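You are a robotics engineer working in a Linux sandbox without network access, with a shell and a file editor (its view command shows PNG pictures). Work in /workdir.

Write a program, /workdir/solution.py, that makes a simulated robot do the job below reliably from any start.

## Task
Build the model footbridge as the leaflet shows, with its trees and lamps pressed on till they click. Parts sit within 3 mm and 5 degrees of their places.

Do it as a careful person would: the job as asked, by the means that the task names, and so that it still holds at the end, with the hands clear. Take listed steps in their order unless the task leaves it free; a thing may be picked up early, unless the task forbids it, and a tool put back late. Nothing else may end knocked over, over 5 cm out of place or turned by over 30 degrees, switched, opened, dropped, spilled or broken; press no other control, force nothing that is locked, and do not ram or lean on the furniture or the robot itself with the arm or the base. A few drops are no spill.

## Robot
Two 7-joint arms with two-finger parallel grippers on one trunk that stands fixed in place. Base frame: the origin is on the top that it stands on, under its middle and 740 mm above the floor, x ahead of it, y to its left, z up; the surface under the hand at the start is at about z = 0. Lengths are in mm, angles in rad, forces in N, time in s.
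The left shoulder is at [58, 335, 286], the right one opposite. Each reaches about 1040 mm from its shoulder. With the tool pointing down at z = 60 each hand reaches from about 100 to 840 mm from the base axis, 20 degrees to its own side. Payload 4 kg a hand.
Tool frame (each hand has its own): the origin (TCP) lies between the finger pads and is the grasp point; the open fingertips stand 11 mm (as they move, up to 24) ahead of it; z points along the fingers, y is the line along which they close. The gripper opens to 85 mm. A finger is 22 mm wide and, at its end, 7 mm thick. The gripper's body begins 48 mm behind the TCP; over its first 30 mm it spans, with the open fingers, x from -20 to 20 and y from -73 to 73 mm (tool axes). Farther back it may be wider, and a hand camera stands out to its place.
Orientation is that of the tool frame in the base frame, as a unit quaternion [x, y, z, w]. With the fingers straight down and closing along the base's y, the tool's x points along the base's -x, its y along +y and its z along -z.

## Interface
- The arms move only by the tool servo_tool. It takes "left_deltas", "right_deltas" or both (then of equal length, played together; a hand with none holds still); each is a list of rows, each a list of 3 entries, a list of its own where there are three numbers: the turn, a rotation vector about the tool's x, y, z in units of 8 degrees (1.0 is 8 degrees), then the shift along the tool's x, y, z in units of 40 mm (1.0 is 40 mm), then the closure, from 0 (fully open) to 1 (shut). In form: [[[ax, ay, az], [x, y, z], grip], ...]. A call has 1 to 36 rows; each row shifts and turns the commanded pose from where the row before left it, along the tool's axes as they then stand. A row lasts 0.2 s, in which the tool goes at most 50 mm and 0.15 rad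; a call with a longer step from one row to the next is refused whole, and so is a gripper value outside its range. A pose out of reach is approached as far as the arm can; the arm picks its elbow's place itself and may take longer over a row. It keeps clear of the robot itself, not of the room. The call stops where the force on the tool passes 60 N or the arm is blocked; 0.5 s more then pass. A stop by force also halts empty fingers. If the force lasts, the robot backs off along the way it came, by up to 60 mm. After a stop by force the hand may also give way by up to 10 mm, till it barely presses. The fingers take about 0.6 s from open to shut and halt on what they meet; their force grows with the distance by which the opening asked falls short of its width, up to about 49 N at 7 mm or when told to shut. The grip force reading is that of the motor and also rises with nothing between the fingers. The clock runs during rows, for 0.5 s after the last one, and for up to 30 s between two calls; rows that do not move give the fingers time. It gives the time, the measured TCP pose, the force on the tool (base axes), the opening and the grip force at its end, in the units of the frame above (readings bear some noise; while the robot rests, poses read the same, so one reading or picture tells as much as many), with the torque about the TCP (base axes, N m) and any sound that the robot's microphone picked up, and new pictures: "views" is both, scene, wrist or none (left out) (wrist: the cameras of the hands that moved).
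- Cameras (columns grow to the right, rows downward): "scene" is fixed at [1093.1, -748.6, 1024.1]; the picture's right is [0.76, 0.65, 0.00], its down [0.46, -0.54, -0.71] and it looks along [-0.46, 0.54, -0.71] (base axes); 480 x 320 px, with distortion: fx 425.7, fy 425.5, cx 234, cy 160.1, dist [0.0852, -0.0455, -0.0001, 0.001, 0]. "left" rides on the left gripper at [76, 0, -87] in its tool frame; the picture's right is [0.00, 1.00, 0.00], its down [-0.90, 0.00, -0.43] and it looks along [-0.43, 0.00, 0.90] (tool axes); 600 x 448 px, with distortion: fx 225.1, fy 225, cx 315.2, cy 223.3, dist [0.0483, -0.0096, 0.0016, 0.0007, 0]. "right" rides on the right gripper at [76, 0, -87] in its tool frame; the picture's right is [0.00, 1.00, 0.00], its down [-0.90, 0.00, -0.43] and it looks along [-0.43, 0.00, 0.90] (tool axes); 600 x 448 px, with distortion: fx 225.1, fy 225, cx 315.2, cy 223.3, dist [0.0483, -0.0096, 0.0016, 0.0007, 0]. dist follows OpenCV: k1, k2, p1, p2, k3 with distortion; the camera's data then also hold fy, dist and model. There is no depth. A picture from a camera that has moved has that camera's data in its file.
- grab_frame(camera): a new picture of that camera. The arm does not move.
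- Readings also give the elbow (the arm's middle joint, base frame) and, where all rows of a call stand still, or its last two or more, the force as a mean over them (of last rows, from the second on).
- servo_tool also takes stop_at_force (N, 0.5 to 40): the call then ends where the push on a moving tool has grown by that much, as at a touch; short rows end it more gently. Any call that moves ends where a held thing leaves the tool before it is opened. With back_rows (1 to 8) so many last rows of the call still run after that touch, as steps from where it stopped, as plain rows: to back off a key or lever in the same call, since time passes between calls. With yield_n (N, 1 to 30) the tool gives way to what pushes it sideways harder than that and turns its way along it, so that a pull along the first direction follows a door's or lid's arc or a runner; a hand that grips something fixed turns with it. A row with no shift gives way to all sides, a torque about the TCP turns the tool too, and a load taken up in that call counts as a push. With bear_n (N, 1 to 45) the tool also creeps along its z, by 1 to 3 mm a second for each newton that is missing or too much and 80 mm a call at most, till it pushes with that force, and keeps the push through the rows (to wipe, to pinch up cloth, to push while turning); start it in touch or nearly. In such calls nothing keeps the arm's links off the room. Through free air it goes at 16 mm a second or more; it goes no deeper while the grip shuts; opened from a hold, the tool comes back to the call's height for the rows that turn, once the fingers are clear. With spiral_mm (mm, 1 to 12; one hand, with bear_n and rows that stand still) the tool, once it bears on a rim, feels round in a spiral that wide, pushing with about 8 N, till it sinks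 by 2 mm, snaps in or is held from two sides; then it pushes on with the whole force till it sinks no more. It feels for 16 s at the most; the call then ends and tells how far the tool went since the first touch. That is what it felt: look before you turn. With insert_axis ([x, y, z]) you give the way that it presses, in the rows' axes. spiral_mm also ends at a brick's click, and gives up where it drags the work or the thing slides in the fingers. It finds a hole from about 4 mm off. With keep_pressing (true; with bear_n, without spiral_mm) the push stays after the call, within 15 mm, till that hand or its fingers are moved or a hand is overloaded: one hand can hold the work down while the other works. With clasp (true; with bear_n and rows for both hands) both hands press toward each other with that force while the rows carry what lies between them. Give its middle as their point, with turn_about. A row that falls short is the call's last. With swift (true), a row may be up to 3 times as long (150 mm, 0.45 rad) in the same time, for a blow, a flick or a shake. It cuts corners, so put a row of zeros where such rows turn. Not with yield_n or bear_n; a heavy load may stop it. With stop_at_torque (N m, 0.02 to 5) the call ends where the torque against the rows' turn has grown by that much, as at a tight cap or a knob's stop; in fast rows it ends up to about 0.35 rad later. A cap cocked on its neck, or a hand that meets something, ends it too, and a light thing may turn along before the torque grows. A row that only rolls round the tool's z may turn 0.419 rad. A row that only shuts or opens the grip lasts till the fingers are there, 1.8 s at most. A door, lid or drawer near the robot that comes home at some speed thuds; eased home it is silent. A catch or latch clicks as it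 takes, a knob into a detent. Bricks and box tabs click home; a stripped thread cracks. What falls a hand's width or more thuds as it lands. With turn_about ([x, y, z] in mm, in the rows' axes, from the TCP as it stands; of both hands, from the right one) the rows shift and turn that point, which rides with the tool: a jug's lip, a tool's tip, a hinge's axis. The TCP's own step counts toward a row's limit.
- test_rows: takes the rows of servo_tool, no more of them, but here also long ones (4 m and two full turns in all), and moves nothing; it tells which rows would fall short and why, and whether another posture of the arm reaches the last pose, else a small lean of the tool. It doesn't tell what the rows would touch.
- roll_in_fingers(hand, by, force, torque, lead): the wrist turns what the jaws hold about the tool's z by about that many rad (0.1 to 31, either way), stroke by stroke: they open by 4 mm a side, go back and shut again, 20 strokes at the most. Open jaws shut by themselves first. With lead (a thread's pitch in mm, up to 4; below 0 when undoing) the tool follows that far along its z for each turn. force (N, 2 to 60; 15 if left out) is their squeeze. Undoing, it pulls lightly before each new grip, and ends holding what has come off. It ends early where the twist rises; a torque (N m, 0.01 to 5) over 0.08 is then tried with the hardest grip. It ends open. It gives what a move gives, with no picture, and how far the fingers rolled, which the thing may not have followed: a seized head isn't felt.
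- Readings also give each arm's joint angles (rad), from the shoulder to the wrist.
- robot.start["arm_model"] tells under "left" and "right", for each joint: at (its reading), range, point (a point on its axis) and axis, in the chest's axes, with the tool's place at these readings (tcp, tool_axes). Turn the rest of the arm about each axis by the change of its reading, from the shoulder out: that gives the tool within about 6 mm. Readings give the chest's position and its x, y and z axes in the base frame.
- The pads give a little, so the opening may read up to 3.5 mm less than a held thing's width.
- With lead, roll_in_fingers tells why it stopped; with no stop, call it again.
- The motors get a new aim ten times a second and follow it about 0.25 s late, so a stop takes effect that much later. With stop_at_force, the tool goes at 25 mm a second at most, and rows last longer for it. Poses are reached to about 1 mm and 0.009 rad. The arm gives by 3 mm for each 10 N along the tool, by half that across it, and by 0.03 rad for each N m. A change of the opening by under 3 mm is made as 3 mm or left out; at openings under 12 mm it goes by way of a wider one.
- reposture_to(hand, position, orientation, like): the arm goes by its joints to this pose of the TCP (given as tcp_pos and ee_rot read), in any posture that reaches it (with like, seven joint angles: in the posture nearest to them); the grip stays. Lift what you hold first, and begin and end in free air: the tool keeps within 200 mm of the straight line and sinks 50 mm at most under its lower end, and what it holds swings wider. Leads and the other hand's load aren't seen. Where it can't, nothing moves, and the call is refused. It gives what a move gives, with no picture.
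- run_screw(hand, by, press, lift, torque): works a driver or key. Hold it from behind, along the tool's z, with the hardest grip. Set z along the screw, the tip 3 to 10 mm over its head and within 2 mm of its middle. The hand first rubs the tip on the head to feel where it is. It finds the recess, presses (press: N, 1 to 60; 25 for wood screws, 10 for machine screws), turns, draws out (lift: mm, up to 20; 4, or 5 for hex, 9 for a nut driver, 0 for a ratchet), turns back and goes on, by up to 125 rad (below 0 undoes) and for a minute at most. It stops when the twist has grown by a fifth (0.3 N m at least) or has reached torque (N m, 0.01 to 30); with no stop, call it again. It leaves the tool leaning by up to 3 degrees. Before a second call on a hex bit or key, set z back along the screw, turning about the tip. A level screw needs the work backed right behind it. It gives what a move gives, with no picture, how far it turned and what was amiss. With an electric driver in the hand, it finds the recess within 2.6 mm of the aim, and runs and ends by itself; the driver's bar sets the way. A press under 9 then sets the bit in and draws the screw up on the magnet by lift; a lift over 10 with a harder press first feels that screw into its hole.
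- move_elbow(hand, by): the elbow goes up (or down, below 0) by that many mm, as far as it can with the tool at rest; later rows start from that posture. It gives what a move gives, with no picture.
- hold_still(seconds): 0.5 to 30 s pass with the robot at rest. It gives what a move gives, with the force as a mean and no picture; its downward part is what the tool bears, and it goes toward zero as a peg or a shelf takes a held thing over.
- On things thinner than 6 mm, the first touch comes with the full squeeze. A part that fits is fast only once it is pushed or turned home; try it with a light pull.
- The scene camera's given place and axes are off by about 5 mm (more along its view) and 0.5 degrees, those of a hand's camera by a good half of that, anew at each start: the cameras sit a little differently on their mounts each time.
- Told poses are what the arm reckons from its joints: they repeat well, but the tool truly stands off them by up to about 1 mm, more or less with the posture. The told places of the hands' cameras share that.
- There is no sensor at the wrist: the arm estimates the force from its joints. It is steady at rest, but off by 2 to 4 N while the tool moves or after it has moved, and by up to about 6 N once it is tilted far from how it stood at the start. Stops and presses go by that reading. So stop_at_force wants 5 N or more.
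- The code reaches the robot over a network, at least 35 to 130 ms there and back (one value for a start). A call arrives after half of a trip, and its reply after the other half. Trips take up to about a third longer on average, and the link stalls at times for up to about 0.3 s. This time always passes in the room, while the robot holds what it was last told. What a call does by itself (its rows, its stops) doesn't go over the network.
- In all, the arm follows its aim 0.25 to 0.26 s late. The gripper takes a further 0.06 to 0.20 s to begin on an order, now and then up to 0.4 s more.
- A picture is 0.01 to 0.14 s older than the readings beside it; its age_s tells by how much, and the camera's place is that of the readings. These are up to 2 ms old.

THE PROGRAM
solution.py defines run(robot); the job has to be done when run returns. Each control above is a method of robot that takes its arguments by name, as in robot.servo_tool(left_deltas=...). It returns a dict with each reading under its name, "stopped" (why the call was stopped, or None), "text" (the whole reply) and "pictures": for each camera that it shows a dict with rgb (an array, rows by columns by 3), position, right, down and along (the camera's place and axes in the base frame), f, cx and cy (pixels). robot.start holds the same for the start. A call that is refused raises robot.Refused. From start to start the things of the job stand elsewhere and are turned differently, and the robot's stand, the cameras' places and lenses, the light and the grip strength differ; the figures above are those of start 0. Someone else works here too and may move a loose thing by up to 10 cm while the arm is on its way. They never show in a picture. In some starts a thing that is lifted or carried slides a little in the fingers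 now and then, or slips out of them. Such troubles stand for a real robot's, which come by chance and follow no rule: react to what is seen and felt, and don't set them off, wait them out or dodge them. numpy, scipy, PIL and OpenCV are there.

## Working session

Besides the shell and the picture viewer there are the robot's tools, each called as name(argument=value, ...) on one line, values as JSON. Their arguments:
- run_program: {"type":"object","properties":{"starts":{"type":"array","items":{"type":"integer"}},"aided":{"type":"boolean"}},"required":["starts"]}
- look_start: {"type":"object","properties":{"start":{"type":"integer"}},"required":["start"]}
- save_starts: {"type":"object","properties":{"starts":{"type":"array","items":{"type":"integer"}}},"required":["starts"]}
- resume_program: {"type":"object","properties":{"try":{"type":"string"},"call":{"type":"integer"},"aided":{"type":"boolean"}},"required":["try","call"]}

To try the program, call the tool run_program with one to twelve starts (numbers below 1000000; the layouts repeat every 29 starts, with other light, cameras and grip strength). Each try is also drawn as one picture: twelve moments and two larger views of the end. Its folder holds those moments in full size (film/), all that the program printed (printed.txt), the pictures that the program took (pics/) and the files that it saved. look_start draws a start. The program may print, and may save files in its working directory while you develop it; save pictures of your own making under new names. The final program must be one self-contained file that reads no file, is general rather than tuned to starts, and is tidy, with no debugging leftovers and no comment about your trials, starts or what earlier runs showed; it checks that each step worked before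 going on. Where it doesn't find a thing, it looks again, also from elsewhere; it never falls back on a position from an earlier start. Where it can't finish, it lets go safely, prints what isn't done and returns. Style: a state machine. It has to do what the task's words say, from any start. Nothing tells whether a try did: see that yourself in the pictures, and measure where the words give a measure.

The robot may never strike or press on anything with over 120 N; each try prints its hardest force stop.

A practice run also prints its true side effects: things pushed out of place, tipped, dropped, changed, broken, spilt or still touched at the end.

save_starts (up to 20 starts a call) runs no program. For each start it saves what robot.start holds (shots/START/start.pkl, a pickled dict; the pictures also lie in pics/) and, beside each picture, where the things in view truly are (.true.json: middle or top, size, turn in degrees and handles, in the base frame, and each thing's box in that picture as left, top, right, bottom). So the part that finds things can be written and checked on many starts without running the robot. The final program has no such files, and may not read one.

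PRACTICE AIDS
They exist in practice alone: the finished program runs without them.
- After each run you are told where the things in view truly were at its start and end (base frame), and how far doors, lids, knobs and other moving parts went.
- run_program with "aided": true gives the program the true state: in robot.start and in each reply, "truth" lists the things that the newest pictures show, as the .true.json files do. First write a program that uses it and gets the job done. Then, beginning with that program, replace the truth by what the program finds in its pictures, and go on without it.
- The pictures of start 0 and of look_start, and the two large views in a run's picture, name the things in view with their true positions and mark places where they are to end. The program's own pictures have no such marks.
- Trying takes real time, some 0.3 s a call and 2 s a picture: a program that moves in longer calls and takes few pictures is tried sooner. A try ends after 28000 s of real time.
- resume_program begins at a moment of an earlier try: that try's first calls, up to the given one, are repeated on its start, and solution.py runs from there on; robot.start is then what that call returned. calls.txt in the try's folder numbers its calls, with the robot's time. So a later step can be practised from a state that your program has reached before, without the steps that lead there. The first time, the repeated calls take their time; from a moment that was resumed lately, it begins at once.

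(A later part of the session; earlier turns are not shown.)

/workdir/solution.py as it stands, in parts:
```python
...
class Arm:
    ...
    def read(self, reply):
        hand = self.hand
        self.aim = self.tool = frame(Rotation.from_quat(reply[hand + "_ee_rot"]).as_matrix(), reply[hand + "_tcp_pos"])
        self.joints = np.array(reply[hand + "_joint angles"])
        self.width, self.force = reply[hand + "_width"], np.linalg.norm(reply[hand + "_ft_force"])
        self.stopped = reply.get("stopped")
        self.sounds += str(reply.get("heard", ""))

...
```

run_program(starts=[274,275,276,277,278,279,280,281,283,284])

```text
start 274: the program ran to its end; ended at 873 s after 479 calls; force stops 0; side effects: none; picture: runs/042_start274/film.png
truly, at the start (base frame, mm): bridge baseboard middle [457.0, -68.0, 25.0], turned 90.0 degrees; bridge deck middle [612.0, -69.0, 20.0], turned 90.0 degrees; bridge pier middle [496.0, 184.0, 36.0], turned -17.0 degrees; bridge stair middle [333.0, 286.0, 31.0], turned 22.0 degrees; bridge truss middle [506.0, -378.0, 55.0], turned 180.0 degrees; bridge pier middle [541.0, 263.0, 36.0], turned 104.0 degrees; bridge stair middle [682.0, 312.0, 38.0], turned -92.0 degrees; bridge truss middle [505.0, -433.0, 55.0], turned 180.0 degrees; cross beam middle [552.0, -305.0, 17.0], turned -49.0 degrees; cross beam middle [645.0, -309.0, 17.0], turned 120.0 degrees; cross beam middle [395.0, -322.0, 17.0], turned 115.0 degrees; model street lamp middle [628.0, 106.0, 54.0], turned 90.0 degrees; model tree middle [563.0, 322.0, 27.0], turned -86.0 degrees; model street lamp middle [628.0, 161.0, 54.0], turned 90.0 degrees; model tree middle [488.0, 388.0, 15.0], turned 140.0 degrees; bridge leaflet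 middle [232.0, -48.0, 133.0], turned 90.0 degrees
truly, at the end (base frame, mm): bridge baseboard middle [456.0, -68.0, 25.0], turned 90.0 degrees; bridge deck middle [456.0, -67.0, 72.0], turned 90.0 degrees; bridge pier middle [456.0, -173.0, 52.0], turned -90.0 degrees; bridge stair middle [455.0, -225.0, 54.0], turned 90.0 degrees; bridge truss middle [479.0, -67.0, 111.0], turned -90.0 degrees; bridge pier middle [456.0, 37.0, 52.0], turned 90.0 degrees; bridge stair middle [457.0, 89.0, 54.0], turned -90.0 degrees; bridge truss middle [434.0, -67.0, 111.0], turned -90.0 degrees; cross beam middle [456.0, -67.0, 149.0], turned -89.0 degrees; cross beam middle [457.0, 3.0, 149.0], turned 91.0 degrees; cross beam middle [456.0, -136.0, 149.0], turned 91.0 degrees; model street lamp middle [508.0, -238.0, 70.0], turned 88.0 degrees; model tree middle [404.0, 92.0, 73.0], turned -116.0 degrees; model street lamp middle [510.0, 102.0, 70.0], turned 83.0 degrees; model tree middle [402.0, -228.0, 73.0], turned 90.0 degrees; orange t-shirt middle [180.0, -544.0, 39.0], its own corners (two of the hem, then the upper outer ends) [[185.0, -463.0, 6.0], [203.0, -539.0, 5.0], [82.0, -560.0, 5.0], [253.0, -483.0, 7.0]], the middle of its top edge [128.0, -636.0, 6.0], 17% lying open
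Setback: the stair slid in the fingers
Setback: the stair slid in the fingers
Setback: the truss stood on a rim
Setback: the cross beam slid in the fingers
Setback: things have moved
The footbridge is built.

start 275: the program ran to its end; ended at 805 s after 444 calls; force stops 0; side effects: none; picture: runs/042_start275/film.png
truly, at the start (base frame, mm): bridge baseboard middle [448.0, -163.0, 25.0], turned 89.0 degrees; bridge deck middle [603.0, -164.0, 20.0], turned 89.0 degrees; bridge pier middle [512.0, 99.0, 36.0], turned -148.0 degrees; bridge stair middle [654.0, 149.0, 38.0], turned 53.0 degrees; bridge truss middle [495.0, -473.0, 55.0], turned 179.0 degrees; bridge pier middle [521.0, 182.0, 36.0], turned 89.0 degrees; bridge stair middle [381.0, 220.0, 38.0], turned 160.0 degrees; bridge truss middle [494.0, -528.0, 55.0], turned 179.0 degrees; cross beam middle [546.0, -282.0, 17.0], turned 177.0 degrees; cross beam middle [659.0, -135.0, 17.0], turned 5.0 degrees; cross beam middle [411.0, -431.0, 17.0], turned 54.0 degrees; model street lamp middle [619.0, 11.0, 54.0], turned 89.0 degrees; model tree middle [632.0, 280.0, 15.0], turned 171.0 degrees; model street lamp middle [620.0, 66.0, 54.0], turned 89.0 degrees; model tree middle [595.0, 230.0, 27.0], turned -105.0 degrees; bridge leaflet middle [234.0, -75.0, 133.0], turned 89.0 degrees
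truly, at the end (base frame, mm): bridge baseboard middle [447.0, -163.0, 25.0], turned 89.0 degrees; bridge deck middle [448.0, -163.0, 72.0], turned 89.0 degrees; bridge pier middle [447.0, -268.0, 52.0], turned -90.0 degrees; bridge stair middle [449.0, -6.0, 54.0], turned -90.0 degrees; bridge truss middle [426.0, -162.0, 111.0], turned -91.0 degrees; bridge pier middle [449.0, -58.0, 52.0], turned 90.0 degrees; bridge stair middle [445.0, -320.0, 54.0], turned 89.0 degrees; bridge truss middle [471.0, -162.0, 111.0], turned -91.0 degrees; cross beam middle [449.0, -92.0, 149.0], turned -90.0 degrees; cross beam middle [449.0, -162.0, 149.0], turned 90.0 degrees; cross beam middle [448.0, -232.0, 149.0], turned 90.0 degrees; model street lamp middle [499.0, -333.0, 70.0], turned 90.0 degrees; model tree middle [393.0, -322.0, 73.0], turned 104.0 degrees; model street lamp middle [502.0, 7.0, 70.0], turned 90.0 degrees; model tree middle [396.0, -2.0, 73.0], turned 89.0 degrees; orange t-shirt middle [180.0, -644.0, 39.0], its own corners (two of the hem, then the upper outer ends) [[185.0, -563.0, 6.0], [203.0, -639.0, 5.0], [82.0, -660.0, 5.0], [253.0, -583.0, 7.0]], the middle of its top edge [128.0, -736.0, 6.0], 17% lying open
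The footbridge is built.

start 276: the program ran to its end; ended at 996 s after 548 calls; force stops 0; side effects: none; picture: runs/042_start276/film.png
truly, at the start (base frame, mm): bridge baseboard middle [455.0, -70.0, 25.0], turned 90.0 degrees; bridge deck middle [610.0, -70.0, 20.0], turned 90.0 degrees; bridge pier middle [525.0, 195.0, 36.0], turned 90.0 degrees; bridge stair middle [313.0, 292.0, 17.0], turned 51.0 degrees; bridge truss middle [505.0, -380.0, 55.0], turned 180.0 degrees; bridge pier middle [557.0, 253.0, 36.0], turned -173.0 degrees; bridge stair middle [550.0, 397.0, 26.0], turned -81.0 degrees; bridge truss middle [505.0, -435.0, 55.0], turned 180.0 degrees; cross beam middle [661.0, -351.0, 17.0], turned 40.0 degrees; cross beam middle [502.0, -311.0, 17.0], turned -151.0 degrees; cross beam middle [677.0, -257.0, 17.0], turned -143.0 degrees; model street lamp middle [625.0, 105.0, 54.0], turned 90.0 degrees; model tree middle [681.0, 315.0, 27.0], turned -18.0 degrees; model street lamp middle [625.0, 160.0, 54.0], turned 90.0 degrees; model tree middle [436.0, 362.0, 18.0], turned 99.0 degrees; bridge leaflet middle [230.0, -18.0, 133.0], turned 95.0 degrees
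truly, at the end (base frame, mm): bridge baseboard middle [454.0, -70.0, 25.0], turned 90.0 degrees; bridge deck middle [455.0, -70.0, 72.0], turned 90.0 degrees; bridge pier middle [455.0, 35.0, 52.0], turned 90.0 degrees; bridge stair middle [455.0, -227.0, 54.0], turned 90.0 degrees; bridge truss middle [477.0, -70.0, 111.0], turned -90.0 degrees; bridge pier middle [455.0, -175.0, 52.0], turned 90.0 degrees; bridge stair middle [455.0, 87.0, 54.0], turned -90.0 degrees; bridge truss middle [433.0, -70.0, 111.0], turned -90.0 degrees; cross beam middle [455.0, 1.0, 149.0], turned 90.0 degrees; cross beam middle [456.0, -140.0, 149.0], turned -89.0 degrees; cross beam middle [455.0, -70.0, 149.0], turned -89.0 degrees; model street lamp middle [508.0, -240.0, 70.0], turned 81.0 degrees; model tree middle [401.0, 90.0, 73.0], turned 72.0 degrees; model street lamp middle [507.0, 100.0, 70.0], turned 83.0 degrees; model tree middle [402.0, -230.0, 73.0], turned 76.0 degrees; orange t-shirt middle [180.0, -544.0, 39.0], its own corners (two of the hem, then the upper outer ends) [[185.0, -463.0, 6.0], [203.0, -539.0, 5.0], [82.0, -560.0, 5.0], [253.0, -483.0, 7.0]], the middle of its top edge [127.0, -636.0, 6.0], 17% lying open
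Setback: the deck isn't where it was
Setback: the truss slid in the fingers
Setback: the truss can't be made out
Setback: the truss can't be made out
Setback: the truss didn't stay
Setback: the truss stood on a rim
The footbridge is built.

start 277: the program ran to its end; ended at 883 s after 482 calls; force stops 0; side effects: none; picture: runs/042_start277/film.png
truly, at the start (base frame, mm): bridge baseboard middle [455.0, -70.0, 25.0], turned 90.0 degrees; bridge deck middle [610.0, -70.0, 20.0], turned 90.0 degrees; bridge pier middle [547.0, 186.0, 36.0], turned -144.0 degrees; bridge stair middle [368.0, 236.0, 38.0], turned -68.0 degrees; bridge truss middle [505.0, -380.0, 55.0], turned -180.0 degrees; bridge pier middle [482.0, 289.0, 36.0], turned -168.0 degrees; bridge stair middle [415.0, 344.0, 34.0], turned 127.0 degrees; bridge truss middle [505.0, -435.0, 55.0], turned -180.0 degrees; cross beam middle [676.0, -278.0, 17.0], turned -145.0 degrees; cross beam middle [589.0, -306.0, 17.0], turned 163.0 degrees; cross beam middle [405.0, -347.0, 17.0], turned -73.0 degrees; model street lamp middle [625.0, 105.0, 54.0], turned 90.0 degrees; model tree middle [473.0, 221.0, 27.0], turned -153.0 degrees; model street lamp middle [625.0, 160.0, 54.0], turned 90.0 degrees; model tree middle [665.0, 245.0, 27.0], turned 74.0 degrees; bridge leaflet middle [228.0, -48.0, 133.0], turned 95.0 degrees
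truly, at the end (base frame, mm): bridge baseboard middle [454.0, -70.0, 25.0], turned 90.0 degrees; bridge deck middle [455.0, -70.0, 72.0], turned 90.0 degrees; bridge pier middle [455.0, -175.0, 52.0], turned 90.0 degrees; bridge stair middle [455.0, 87.0, 54.0], turned -90.0 degrees; bridge truss middle [478.0, -70.0, 111.0], turned -90.0 degrees; bridge pier middle [455.0, 35.0, 52.0], turned 90.0 degrees; bridge stair middle [455.0, -227.0, 54.0], turned 90.0 degrees; bridge truss middle [433.0, -70.0, 111.0], turned -90.0 degrees; cross beam middle [455.0, -70.0, 149.0], turned -89.0 degrees; cross beam middle [455.0, 1.0, 149.0], turned -89.0 degrees; cross beam middle [456.0, -139.0, 149.0], turned -89.0 degrees; model street lamp middle [507.0, -240.0, 70.0], turned 90.0 degrees; model tree middle [402.0, 90.0, 73.0], turned 50.0 degrees; model street lamp middle [508.0, 100.0, 70.0], turned 90.0 degrees; model tree middle [401.0, -230.0, 73.0], turned 4.0 degrees; orange t-shirt middle [180.0, -544.0, 39.0], its own corners (two of the hem, then the upper outer ends) [[185.0, -463.0, 6.0], [203.0, -539.0, 5.0], [82.0, -560.0, 5.0], [253.0, -483.0, 7.0]], the middle of its top edge [127.0, -636.0, 6.0], 17% lying open
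Setback: the tree isn't where it was
The footbridge is built.

start 278: the program ran to its end; ended at 894 s after 504 calls; force stops 0; side effects: none; picture: runs/042_start278/film.png
truly, at the start (base frame, mm): bridge baseboard middle [459.0, -164.0, 25.0], turned 90.0 degrees; bridge deck middle [614.0, -165.0, 20.0], turned 90.0 degrees; bridge pier middle [529.0, 101.0, 36.0], turned 90.0 degrees; bridge stair middle [545.0, 277.0, 17.0], turned -4.0 degrees; bridge truss middle [508.0, -474.0, 55.0], turned 180.0 degrees; bridge pier middle [555.0, 162.0, 36.0], turned -173.0 degrees; bridge stair middle [416.0, 223.0, 38.0], turned -60.0 degrees; bridge truss middle [508.0, -529.0, 55.0], turned 180.0 degrees; cross beam middle [670.0, -460.0, 17.0], turned 178.0 degrees; cross beam middle [572.0, -327.0, 17.0], turned 116.0 degrees; cross beam middle [608.0, -425.0, 17.0], turned 90.0 degrees; model street lamp middle [629.0, 10.0, 54.0], turned 90.0 degrees; model tree middle [447.0, 136.0, 27.0], turned 62.0 degrees; model street lamp middle [629.0, 65.0, 54.0], turned 90.0 degrees; model tree middle [345.0, 99.0, 18.0], turned -160.0 degrees; bridge leaflet middle [233.0, -187.0, 133.0], turned 93.0 degrees
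truly, at the end (base frame, mm): bridge baseboard middle [458.0, -164.0, 25.0], turned 90.0 degrees; bridge deck middle [458.0, -164.0, 72.0], turned 89.0 degrees; bridge pier middle [457.0, -269.0, 52.0], turned 90.0 degrees; bridge stair middle [457.0, -321.0, 54.0], turned 90.0 degrees; bridge truss middle [436.0, -164.0, 111.0], turned -91.0 degrees; bridge pier middle [459.0, -59.0, 52.0], turned 89.0 degrees; bridge stair middle [459.0, -7.0, 54.0], turned -90.0 degrees; bridge truss middle [480.0, -165.0, 111.0], turned -91.0 degrees; cross beam middle [459.0, -95.0, 149.0], turned -92.0 degrees; cross beam middle [459.0, -165.0, 149.0], turned 88.0 degrees; cross beam middle [458.0, -234.0, 149.0], turned 88.0 degrees; model street lamp middle [510.0, -335.0, 70.0], turned 90.0 degrees; model tree middle [406.0, -4.0, 73.0], turned 39.0 degrees; model street lamp middle [512.0, 5.0, 70.0], turned 90.0 degrees; model tree middle [404.0, -324.0, 73.0], turned -81.0 degrees; orange t-shirt middle [180.0, -644.0, 39.0], its own corners (two of the hem, then the upper outer ends) [[185.0, -563.0, 6.0], [203.0, -639.0, 5.0], [82.0, -660.0, 5.0], [253.0, -583.0, 7.0]], the middle of its top edge [128.0, -736.0, 6.0], 17% lying open
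Setback: things have moved
The footbridge is built.

start 279: the program ran to its end; ended at 1598 s after 749 calls; force stops 0; side effects: none; picture: runs/042_start279/film.png
truly, at the start (base frame, mm): bridge baseboard middle [455.0, -70.0, 25.0], turned 90.0 degrees; bridge deck middle [610.0, -70.0, 20.0], turned 90.0 degrees; bridge pier middle [525.0, 195.0, 36.0], turned 90.0 degrees; bridge stair middle [331.0, 328.0, 31.0], turned 11.0 degrees; bridge truss middle [505.0, -380.0, 55.0], turned -180.0 degrees; bridge pier middle [564.0, 265.0, 36.0], turned -39.0 degrees; bridge stair middle [321.0, 272.0, 27.0], turned 56.0 degrees; bridge truss middle [505.0, -435.0, 55.0], turned -180.0 degrees; cross beam middle [354.0, -159.0, 5.0], turned -177.0 degrees; cross beam middle [662.0, -367.0, 17.0], turned 27.0 degrees; cross beam middle [441.0, -341.0, 17.0], turned 53.0 degrees; model street lamp middle [625.0, 105.0, 54.0], turned 90.0 degrees; model tree middle [448.0, 193.0, 27.0], turned -119.0 degrees; model street lamp middle [625.0, 160.0, 54.0], turned 90.0 degrees; model tree middle [487.0, 316.0, 27.0], turned -176.0 degrees; bridge leaflet middle [218.0, -68.0, 133.0], turned 92.0 degrees
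truly, at the end (base frame, mm): bridge baseboard middle [455.0, -70.0, 25.0], turned 90.0 degrees; bridge deck middle [455.0, -69.0, 72.0], turned 90.0 degrees; bridge pier middle [455.0, 36.0, 52.0], turned 90.0 degrees; bridge stair middle [455.0, -227.0, 54.0], turned 90.0 degrees; bridge truss middle [433.0, -69.0, 111.0], turned -90.0 degrees; bridge pier middle [455.0, -174.0, 52.0], turned -90.0 degrees; bridge stair middle [454.0, 87.0, 54.0], turned -90.0 degrees; bridge truss middle [477.0, -69.0, 111.0], turned 90.0 degrees; cross beam middle [455.0, 1.0, 149.0], turned -89.0 degrees; cross beam middle [455.0, -69.0, 149.0], turned 90.0 degrees; cross beam middle [456.0, -139.0, 149.0], turned 90.0 degrees; model street lamp middle [508.0, -240.0, 70.0], turned 90.0 degrees; model tree middle [402.0, 90.0, 73.0], turned -99.0 degrees; model street lamp middle [508.0, 100.0, 70.0], turned 90.0 degrees; model tree middle [402.0, -230.0, 73.0], turned 82.0 degrees; orange t-shirt middle [180.0, -544.0, 39.0], its own corners (two of the hem, then the upper outer ends) [[185.0, -463.0, 6.0], [203.0, -539.0, 5.0], [82.0, -560.0, 5.0], [253.0, -483.0, 7.0]], the middle of its top edge [128.0, -636.0, 6.0], 17% lying open
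Setback: things have moved
Setback: things have moved
Setback: the stair isn't where it was
Setback: the truss slipped out
Setback: the truss slipped out
Setback: the truss slipped out
Setback: things have moved
Setback: the cross beam slid in the fingers
Setback: no cross beam is to be had
Setback: no cross beam is to be had
Setback: the tree slid in the fingers
The footbridge is built.

start 280: the program ran to its end; ended at 995 s after 521 calls; force stops 0; side effects: none; picture: runs/042_start280/film.png
truly, at the start (base frame, mm): bridge baseboard middle [405.0, -70.0, 25.0], turned 90.0 degrees; bridge deck middle [560.0, -70.0, 20.0], turned 90.0 degrees; bridge pier middle [521.0, 186.0, 36.0], turned 153.0 degrees; bridge stair middle [620.0, 217.0, 38.0], turned 173.0 degrees; bridge truss middle [455.0, -380.0, 55.0], turned -180.0 degrees; bridge pier middle [523.0, 298.0, 36.0], turned 150.0 degrees; bridge stair middle [519.0, 377.0, 26.0], turned -179.0 degrees; bridge truss middle [455.0, -435.0, 55.0], turned -180.0 degrees; cross beam middle [555.0, -238.0, 17.0], turned 90.0 degrees; cross beam middle [361.0, -340.0, 17.0], turned 52.0 degrees; cross beam middle [572.0, -342.0, 17.0], turned 105.0 degrees; model street lamp middle [575.0, 105.0, 54.0], turned 90.0 degrees; model tree middle [628.0, 162.0, 27.0], turned -123.0 degrees; model street lamp middle [575.0, 160.0, 54.0], turned 90.0 degrees; model tree middle [291.0, 250.0, 18.0], turned -104.0 degrees; bridge project board middle [475.0, -70.0, 11.0], turned 90.0 degrees
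truly, at the end (base frame, mm): bridge baseboard middle [405.0, -70.0, 25.0], turned 90.0 degrees; bridge deck middle [404.0, -70.0, 72.0], turned 90.0 degrees; bridge pier middle [404.0, -175.0, 52.0], turned 90.0 degrees; bridge stair middle [404.0, -227.0, 54.0], turned 90.0 degrees; bridge truss middle [426.0, -69.0, 111.0], turned -90.0 degrees; bridge pier middle [405.0, 35.0, 52.0], turned 90.0 degrees; bridge stair middle [405.0, 86.0, 54.0], turned -90.0 degrees; bridge truss middle [382.0, -69.0, 111.0], turned -90.0 degrees; cross beam middle [404.0, -69.0, 149.0], turned 90.0 degrees; cross beam middle [405.0, 1.0, 149.0], turned 90.0 degrees; cross beam middle [404.0, -139.0, 149.0], turned 91.0 degrees; model street lamp middle [457.0, -240.0, 70.0], turned 30.0 degrees; model tree middle [352.0, 90.0, 73.0], turned 22.0 degrees; model street lamp middle [458.0, 100.0, 70.0], turned 90.0 degrees; model tree middle [351.0, -230.0, 73.0], turned -64.0 degrees; orange t-shirt middle [130.0, -544.0, 39.0], its own corners (two of the hem, then the upper outer ends) [[135.0, -463.0, 6.0], [153.0, -539.0, 5.0], [32.0, -560.0, 5.0], [203.0, -483.0, 7.0]], the middle of its top edge [77.0, -636.0, 6.0], 17% lying open
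Setback: the pier slid in the fingers
Setback: the cross beam slipped out
The footbridge is built.

start 281: the program ran to its end; ended at 1166 s after 609 calls; force stops 0; side effects: none; picture: runs/042_start281/film.png
truly, at the start (base frame, mm): bridge baseboard middle [455.0, -70.0, 25.0], turned 90.0 degrees; bridge deck middle [610.0, -70.0, 20.0], turned 90.0 degrees; bridge pier middle [497.0, 194.0, 36.0], turned 40.0 degrees; bridge stair middle [427.0, 370.0, 17.0], turned 5.0 degrees; bridge truss middle [505.0, -380.0, 55.0], turned 180.0 degrees; bridge pier middle [572.0, 194.0, 36.0], turned 52.0 degrees; bridge stair middle [323.0, 268.0, 17.0], turned -104.0 degrees; bridge truss middle [505.0, -435.0, 55.0], turned 180.0 degrees; cross beam middle [651.0, -294.0, 17.0], turned -144.0 degrees; cross beam middle [341.0, -134.0, 5.0], turned 179.0 degrees; cross beam middle [560.0, -307.0, 17.0], turned 125.0 degrees; model street lamp middle [625.0, 105.0, 54.0], turned 90.0 degrees; model tree middle [604.0, 258.0, 27.0], turned 57.0 degrees; model street lamp middle [625.0, 160.0, 54.0], turned 90.0 degrees; model tree middle [652.0, 355.0, 15.0], turned 7.0 degrees; bridge project board middle [525.0, -70.0, 11.0], turned 90.0 degrees
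truly, at the end (base frame, mm): bridge baseboard middle [455.0, -70.0, 25.0], turned 90.0 degrees; bridge deck middle [454.0, -70.0, 72.0], turned 90.0 degrees; bridge pier middle [455.0, 35.0, 52.0], turned -90.0 degrees; bridge stair middle [455.0, 87.0, 54.0], turned -90.0 degrees; bridge truss middle [477.0, -70.0, 111.0], turned -90.0 degrees; bridge pier middle [455.0, -176.0, 52.0], turned -90.0 degrees; bridge stair middle [455.0, -227.0, 54.0], turned 90.0 degrees; bridge truss middle [432.0, -71.0, 111.0], turned -90.0 degrees; cross beam middle [455.0, -1.0, 149.0], turned -89.0 degrees; cross beam middle [455.0, -140.0, 149.0], turned 90.0 degrees; cross beam middle [455.0, -70.0, 149.0], turned 90.0 degrees; model street lamp middle [508.0, 100.0, 70.0], turned 90.0 degrees; model tree middle [402.0, 90.0, 73.0], turned 93.0 degrees; model street lamp middle [508.0, -240.0, 70.0], turned 88.0 degrees; model tree middle [402.0, -230.0, 73.0], turned -117.0 degrees; orange t-shirt middle [180.0, -544.0, 39.0], its own corners (two of the hem, then the upper outer ends) [[185.0, -463.0, 6.0], [203.0, -539.0, 5.0], [82.0, -560.0, 5.0], [253.0, -483.0, 7.0]], the middle of its top edge [127.0, -636.0, 6.0], 17% lying open
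Setback: the cross beam slid in the fingers
Setback: the stair slid in the fingers
Setback: the truss slid in the fingers
Setback: the tree slid in the fingers
Setback: the lamp slid in the fingers
The footbridge is built.

start 283: the program ran to its end; ended at 965 s after 496 calls; force stops 0; side effects: none; picture: runs/042_start283/film.png
truly, at the start (base frame, mm): bridge baseboard middle [455.0, -70.0, 25.0], turned 90.0 degrees; bridge deck middle [610.0, -70.0, 20.0], turned 90.0 degrees; bridge pier middle [514.0, 180.0, 36.0], turned -112.0 degrees; bridge stair middle [341.0, 267.0, 32.0], turned -9.0 degrees; bridge truss middle [505.0, -380.0, 55.0], turned 180.0 degrees; bridge pier middle [576.0, 294.0, 36.0], turned -97.0 degrees; bridge stair middle [354.0, 339.0, 34.0], turned 149.0 degrees; bridge truss middle [505.0, -435.0, 55.0], turned 180.0 degrees; cross beam middle [409.0, -329.0, 17.0], turned -58.0 degrees; cross beam middle [651.0, -320.0, 17.0], turned 41.0 degrees; cross beam middle [478.0, -323.0, 17.0], turned 49.0 degrees; model street lamp middle [625.0, 105.0, 54.0], turned 90.0 degrees; model tree middle [478.0, 371.0, 15.0], turned 51.0 degrees; model street lamp middle [625.0, 160.0, 54.0], turned 90.0 degrees; model tree middle [670.0, 378.0, 15.0], turned 21.0 degrees; bridge project board middle [525.0, -70.0, 11.0], turned 90.0 degrees
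truly, at the end (base frame, mm): bridge baseboard middle [454.0, -70.0, 25.0], turned 90.0 degrees; bridge deck middle [455.0, -69.0, 72.0], turned 91.0 degrees; bridge pier middle [454.0, 35.0, 52.0], turned 90.0 degrees; bridge stair middle [454.0, 87.0, 54.0], turned -90.0 degrees; bridge truss middle [477.0, -70.0, 111.0], turned -89.0 degrees; bridge pier middle [455.0, -175.0, 52.0], turned 90.0 degrees; bridge stair middle [455.0, -227.0, 54.0], turned 90.0 degrees; bridge truss middle [432.0, -69.0, 111.0], turned -89.0 degrees; cross beam middle [455.0, -139.0, 149.0], turned -91.0 degrees; cross beam middle [455.0, -69.0, 149.0], turned 89.0 degrees; cross beam middle [454.0, 0.0, 149.0], turned 89.0 degrees; model street lamp middle [507.0, -240.0, 70.0], turned 91.0 degrees; model tree middle [401.0, -230.0, 73.0], turned 99.0 degrees; model street lamp middle [508.0, 100.0, 70.0], turned 90.0 degrees; model tree middle [402.0, 90.0, 73.0], turned -131.0 degrees; orange t-shirt middle [180.0, -544.0, 39.0], its own corners (two of the hem, then the upper outer ends) [[185.0, -463.0, 6.0], [203.0, -539.0, 5.0], [82.0, -560.0, 5.0], [253.0, -483.0, 7.0]], the middle of its top edge [127.0, -636.0, 6.0], 17% lying open
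The footbridge is built.

start 284: the program ran to its end; ended at 942 s after 507 calls; force stops 0; side effects: none; picture: runs/042_start284/film.png
truly, at the start (base frame, mm): bridge baseboard middle [455.0, -70.0, 25.0], turned 90.0 degrees; bridge deck middle [610.0, -70.0, 20.0], turned 90.0 degrees; bridge pier middle [557.0, 185.0, 36.0], turned -157.0 degrees; bridge stair middle [442.0, 252.0, 38.0], turned -43.0 degrees; bridge truss middle [505.0, -380.0, 55.0], turned -180.0 degrees; bridge pier middle [546.0, 284.0, 36.0], turned 143.0 degrees; bridge stair middle [446.0, 389.0, 17.0], turned -28.0 degrees; bridge truss middle [505.0, -435.0, 55.0], turned -180.0 degrees; cross beam middle [512.0, -308.0, 17.0], turned 92.0 degrees; cross beam middle [432.0, -326.0, 17.0], turned -121.0 degrees; cross beam middle [666.0, -288.0, 17.0], turned 47.0 degrees; model street lamp middle [625.0, 105.0, 54.0], turned 90.0 degrees; model tree middle [324.0, 272.0, 15.0], turned -148.0 degrees; model street lamp middle [625.0, 160.0, 54.0], turned 90.0 degrees; model tree middle [655.0, 300.0, 27.0], turned 91.0 degrees; bridge project board middle [525.0, -70.0, 11.0], turned 90.0 degrees
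truly, at the end (base frame, mm): bridge baseboard middle [455.0, -70.0, 25.0], turned 90.0 degrees; bridge deck middle [455.0, -69.0, 72.0], turned 90.0 degrees; bridge pier middle [454.0, -174.0, 52.0], turned 90.0 degrees; bridge stair middle [455.0, 87.0, 54.0], turned -90.0 degrees; bridge truss middle [477.0, -69.0, 111.0], turned -90.0 degrees; bridge pier middle [454.0, 36.0, 52.0], turned 90.0 degrees; bridge stair middle [454.0, -226.0, 54.0], turned 90.0 degrees; bridge truss middle [433.0, -69.0, 111.0], turned -90.0 degrees; cross beam middle [455.0, -69.0, 149.0], turned 90.0 degrees; cross beam middle [455.0, -138.0, 149.0], turned -90.0 degrees; cross beam middle [455.0, 1.0, 149.0], turned 90.0 degrees; model street lamp middle [507.0, -240.0, 70.0], turned 90.0 degrees; model tree middle [402.0, 90.0, 73.0], turned -26.0 degrees; model street lamp middle [508.0, 100.0, 70.0], turned 82.0 degrees; model tree middle [401.0, -230.0, 73.0], turned 82.0 degrees; orange t-shirt middle [180.0, -544.0, 39.0], its own corners (two of the hem, then the upper outer ends) [[185.0, -463.0, 6.0], [203.0, -539.0, 5.0], [82.0, -560.0, 5.0], [253.0, -483.0, 7.0]], the middle of its top edge [128.0, -636.0, 6.0], 17% lying open
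The footbridge is built.
```

```bash
cd /workdir && md5sum solution.py runs/042_start284/solution.py && python3 - <<'EOF'
src=open('/tmp/chk.py').read(); tail=src[src.index('G=dict'):]
import numpy as np
D={274:((456,-68,90),"d456,-67,72,90 p456,-173,52,-90 s455,-225,54,90 t479,-67,111,-90 p456,37,52,90 s457,89,54,-90 t434,-67,111,-90 b456,-67,149,-89 b457,3,149,91 b456,-136,149,91 l508,-238,70,0 r404,92,73,0 l510,102,70,0 r402,-228,73,0"),
275:((447,-163,89),"d448,-163,72,89 p447,-268,52,-90 s449,-6,54,-90 t426,-162,111,-91 p449,-58,52,90 s445,-320,54,89 t471,-162,111,-91 b449,-92,149,-90 b449,-162,149,90 b448,-232,149,90 l499,-333,70,0 r393,-322,73,0 l502,7,70,0 r396,-2,73,0"),
276:((454,-70,90),"d455,-70,72,90 p455,35,52,90 s455,-227,54,90 t477,-70,111,-90 p455,-175,52,90 s455,87,54,-90 t433,-70,111,-90 b455,1,149,90 b456,-140,149,-89 b455,-70,149,-89 l508,-240,70,0 r401,90,73,0 l507,100,70,0 r402,-230,73,0"),
277:((454,-70,90),"d455,-70,72,90 p455,-175,52,90 s455,87,54,-90 t478,-70,111,-90 p455,35,52,90 s455,-227,54,90 t433,-70,111,-90 b455,-70,149,-89 b455,1,149,-89 b456,-139,149,-89 l507,-240,70,0 r402,90,73,0 l508,100,70,0 r401,-230,73,0"),
278:((458,-164,90),"d458,-164,72,89 p457,-269,52,90 s457,-321,54,90 t436,-164,111,-91 p459,-59,52,89 s459,-7,54,-90 t480,-165,111,-91 b459,-95,149,-92 b459,-165,149,88 b458,-234,149,88 l510,-335,70,0 r406,-4,73,0 l512,5,70,0 r404,-324,73,0"),
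279:((455,-70,90),"d455,-69,72,90 p455,36,52,90 s455,-227,54,90 t433,-69,111,-90 p455,-174,52,-90 s454,87,54,-90 t477,-69,111,90 b455,1,149,-89 b455,-69,149,90 b456,-139,149,90 l508,-240,70,0 r402,90,73,0 l508,100,70,0 r402,-230,73,0"),
280:((405,-70,90),"d404,-70,72,90 p404,-175,52,90 s404,-227,54,90 t426,-69,111,-90 p405,35,52,90 s405,86,54,-90 t382,-69,111,-90 b404,-69,149,90 b405,1,149,90 b404,-139,149,91 l457,-240,70,0 r352,90,73,0 l458,100,70,0 r351,-230,73,0"),
281:((455,-70,90),"d454,-70,72,90 p455,35,52,-90 s455,87,54,-90 t477,-70,111,-90 p455,-176,52,-90 s455,-227,54,90 t432,-71,111,-90 b455,-1,149,-89 b455,-140,149,90 b455,-70,149,90 l508,100,70,0 r402,90,73,0 l508,-240,70,0 r402,-230,73,0"),
283:((454,-70,90),"d455,-69,72,91 p454,35,52,90 s454,87,54,-90 t477,-70,111,-89 p455,-175,52,90 s455,-227,54,90 t432,-69,111,-89 b455,-139,149,-91 b455,-69,149,89 b454,0,149,89 l507,-240,70,0 r401,-230,73,0 l508,100,70,0 r402,90,73,0"),
284:((455,-70,90),"d455,-69,72,90 p454,-174,52,90 s455,87,54,-90 t477,-69,111,-90 p454,36,52,90 s454,-226,54,90 t433,-69,111,-90 b455,-69,149,90 b455,-138,149,-90 b455,1,149,90 l507,-240,70,0 r402,90,73,0 l508,100,70,0 r401,-230,73,0")}
exec(tail)
EOF
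grep -c "slid in" runs/042_*/printed.txt | awk -F: '{s+=$2} END{print "slides",s}'; cat runs/042_*/printed.txt | sort | uniq -c | sort -rn
```

```text
4991fcf4bac52ae4eed19a71604306a4  solution.py
4991fcf4bac52ae4eed19a71604306a4  runs/042_start284/solution.py
274 14 worst 2.0 mm 1.0 deg
275 14 worst 2.4 mm 1.0 deg
276 14 worst 2.0 mm 1.0 deg
277 14 worst 2.2 mm 1.0 deg
278 14 worst 1.4 mm 2.0 deg
279 14 worst 1.4 mm 1.0 deg
280 14 worst 1.6 mm 1.0 deg
281 14 worst 1.2 mm 1.0 deg
283 14 worst 1.4 mm 1.0 deg
284 14 worst 2.0 mm 0.0 deg
slides 12
     10 The footbridge is built.
      5 Setback: things have moved
      3 Setback: the truss slipped out
      3 Setback: the stair slid in the fingers
      3 Setback: the cross beam slid in the fingers
      2 Setback: the truss stood on a rim
      2 Setback: the truss slid in the fingers
      2 Setback: the truss can't be made out
      2 Setback: the tree slid in the fingers
      2 Setback: no cross beam is to be had
      1 Setback: the truss didn't stay
      1 Setback: the tree isn't where it was
      1 Setback: the stair isn't where it was
      1 Setback: the pier slid in the fingers
      1 Setback: the lamp slid in the fingers
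      1 Setback: the deck isn't where it was
      1 Setback: the cross beam slipped out
```

View /workdir/runs/042_start279/film.png

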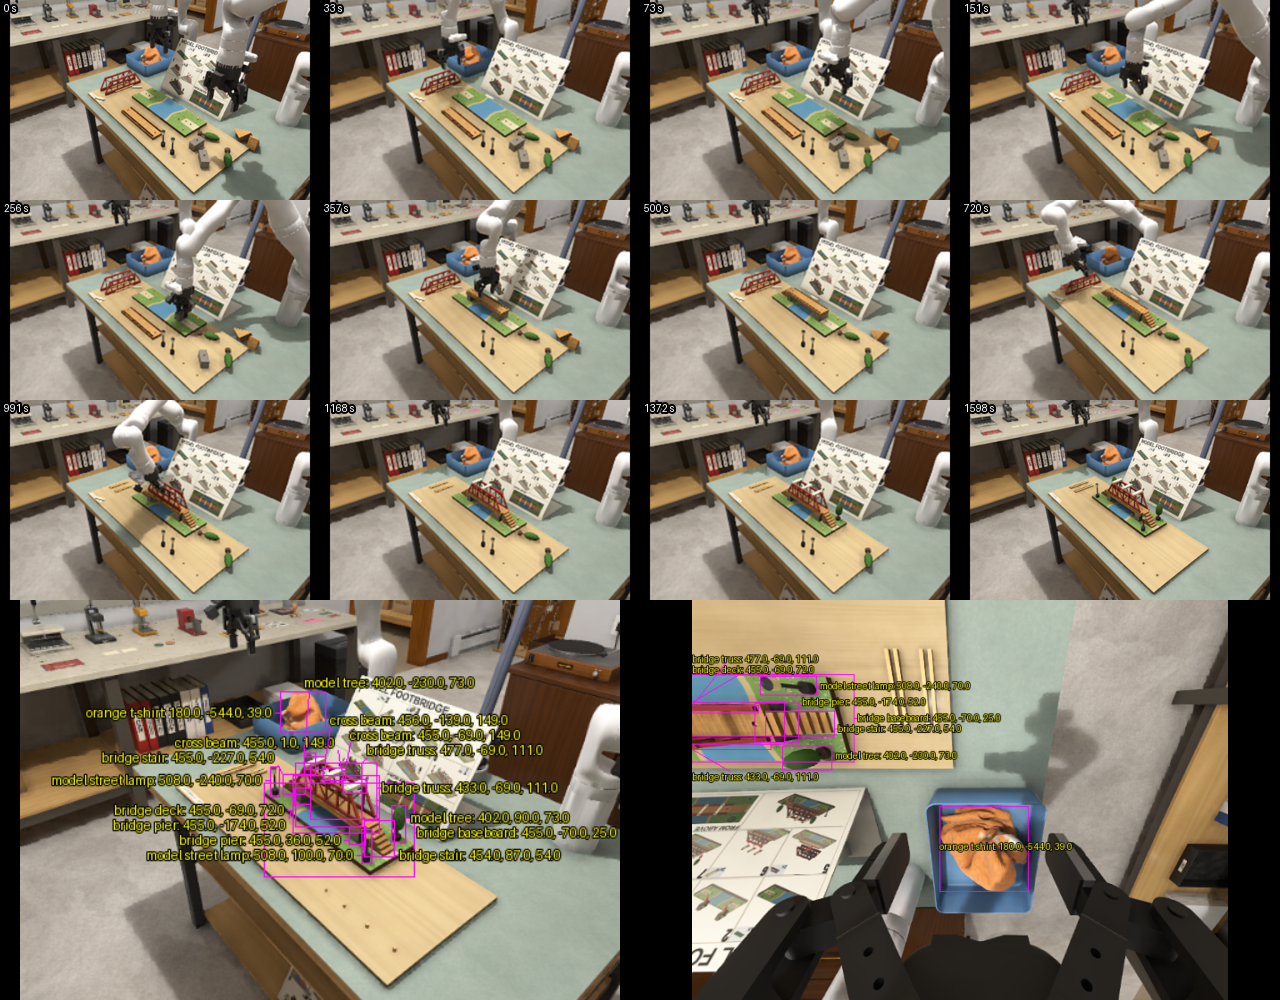

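```bash
cd /workdir && md5sum solution.py /tmp/solution_042.py && python3 -m py_compile solution.py && wc -l solution.py && grep -nE "open\(|truth|pickle|imwrite|np\.load|np\.save" solution.py | head; ls -d runs/042_* 2>/dev/null
```

```text
4991fcf4bac52ae4eed19a71604306a4  solution.py
4991fcf4bac52ae4eed19a71604306a4  /tmp/solution_042.py
2495 solution.py
runs/042_start274
runs/042_start275
runs/042_start276
runs/042_start277
runs/042_start278
runs/042_start279
runs/042_start280
runs/042_start281
runs/042_start283
runs/042_start284
```

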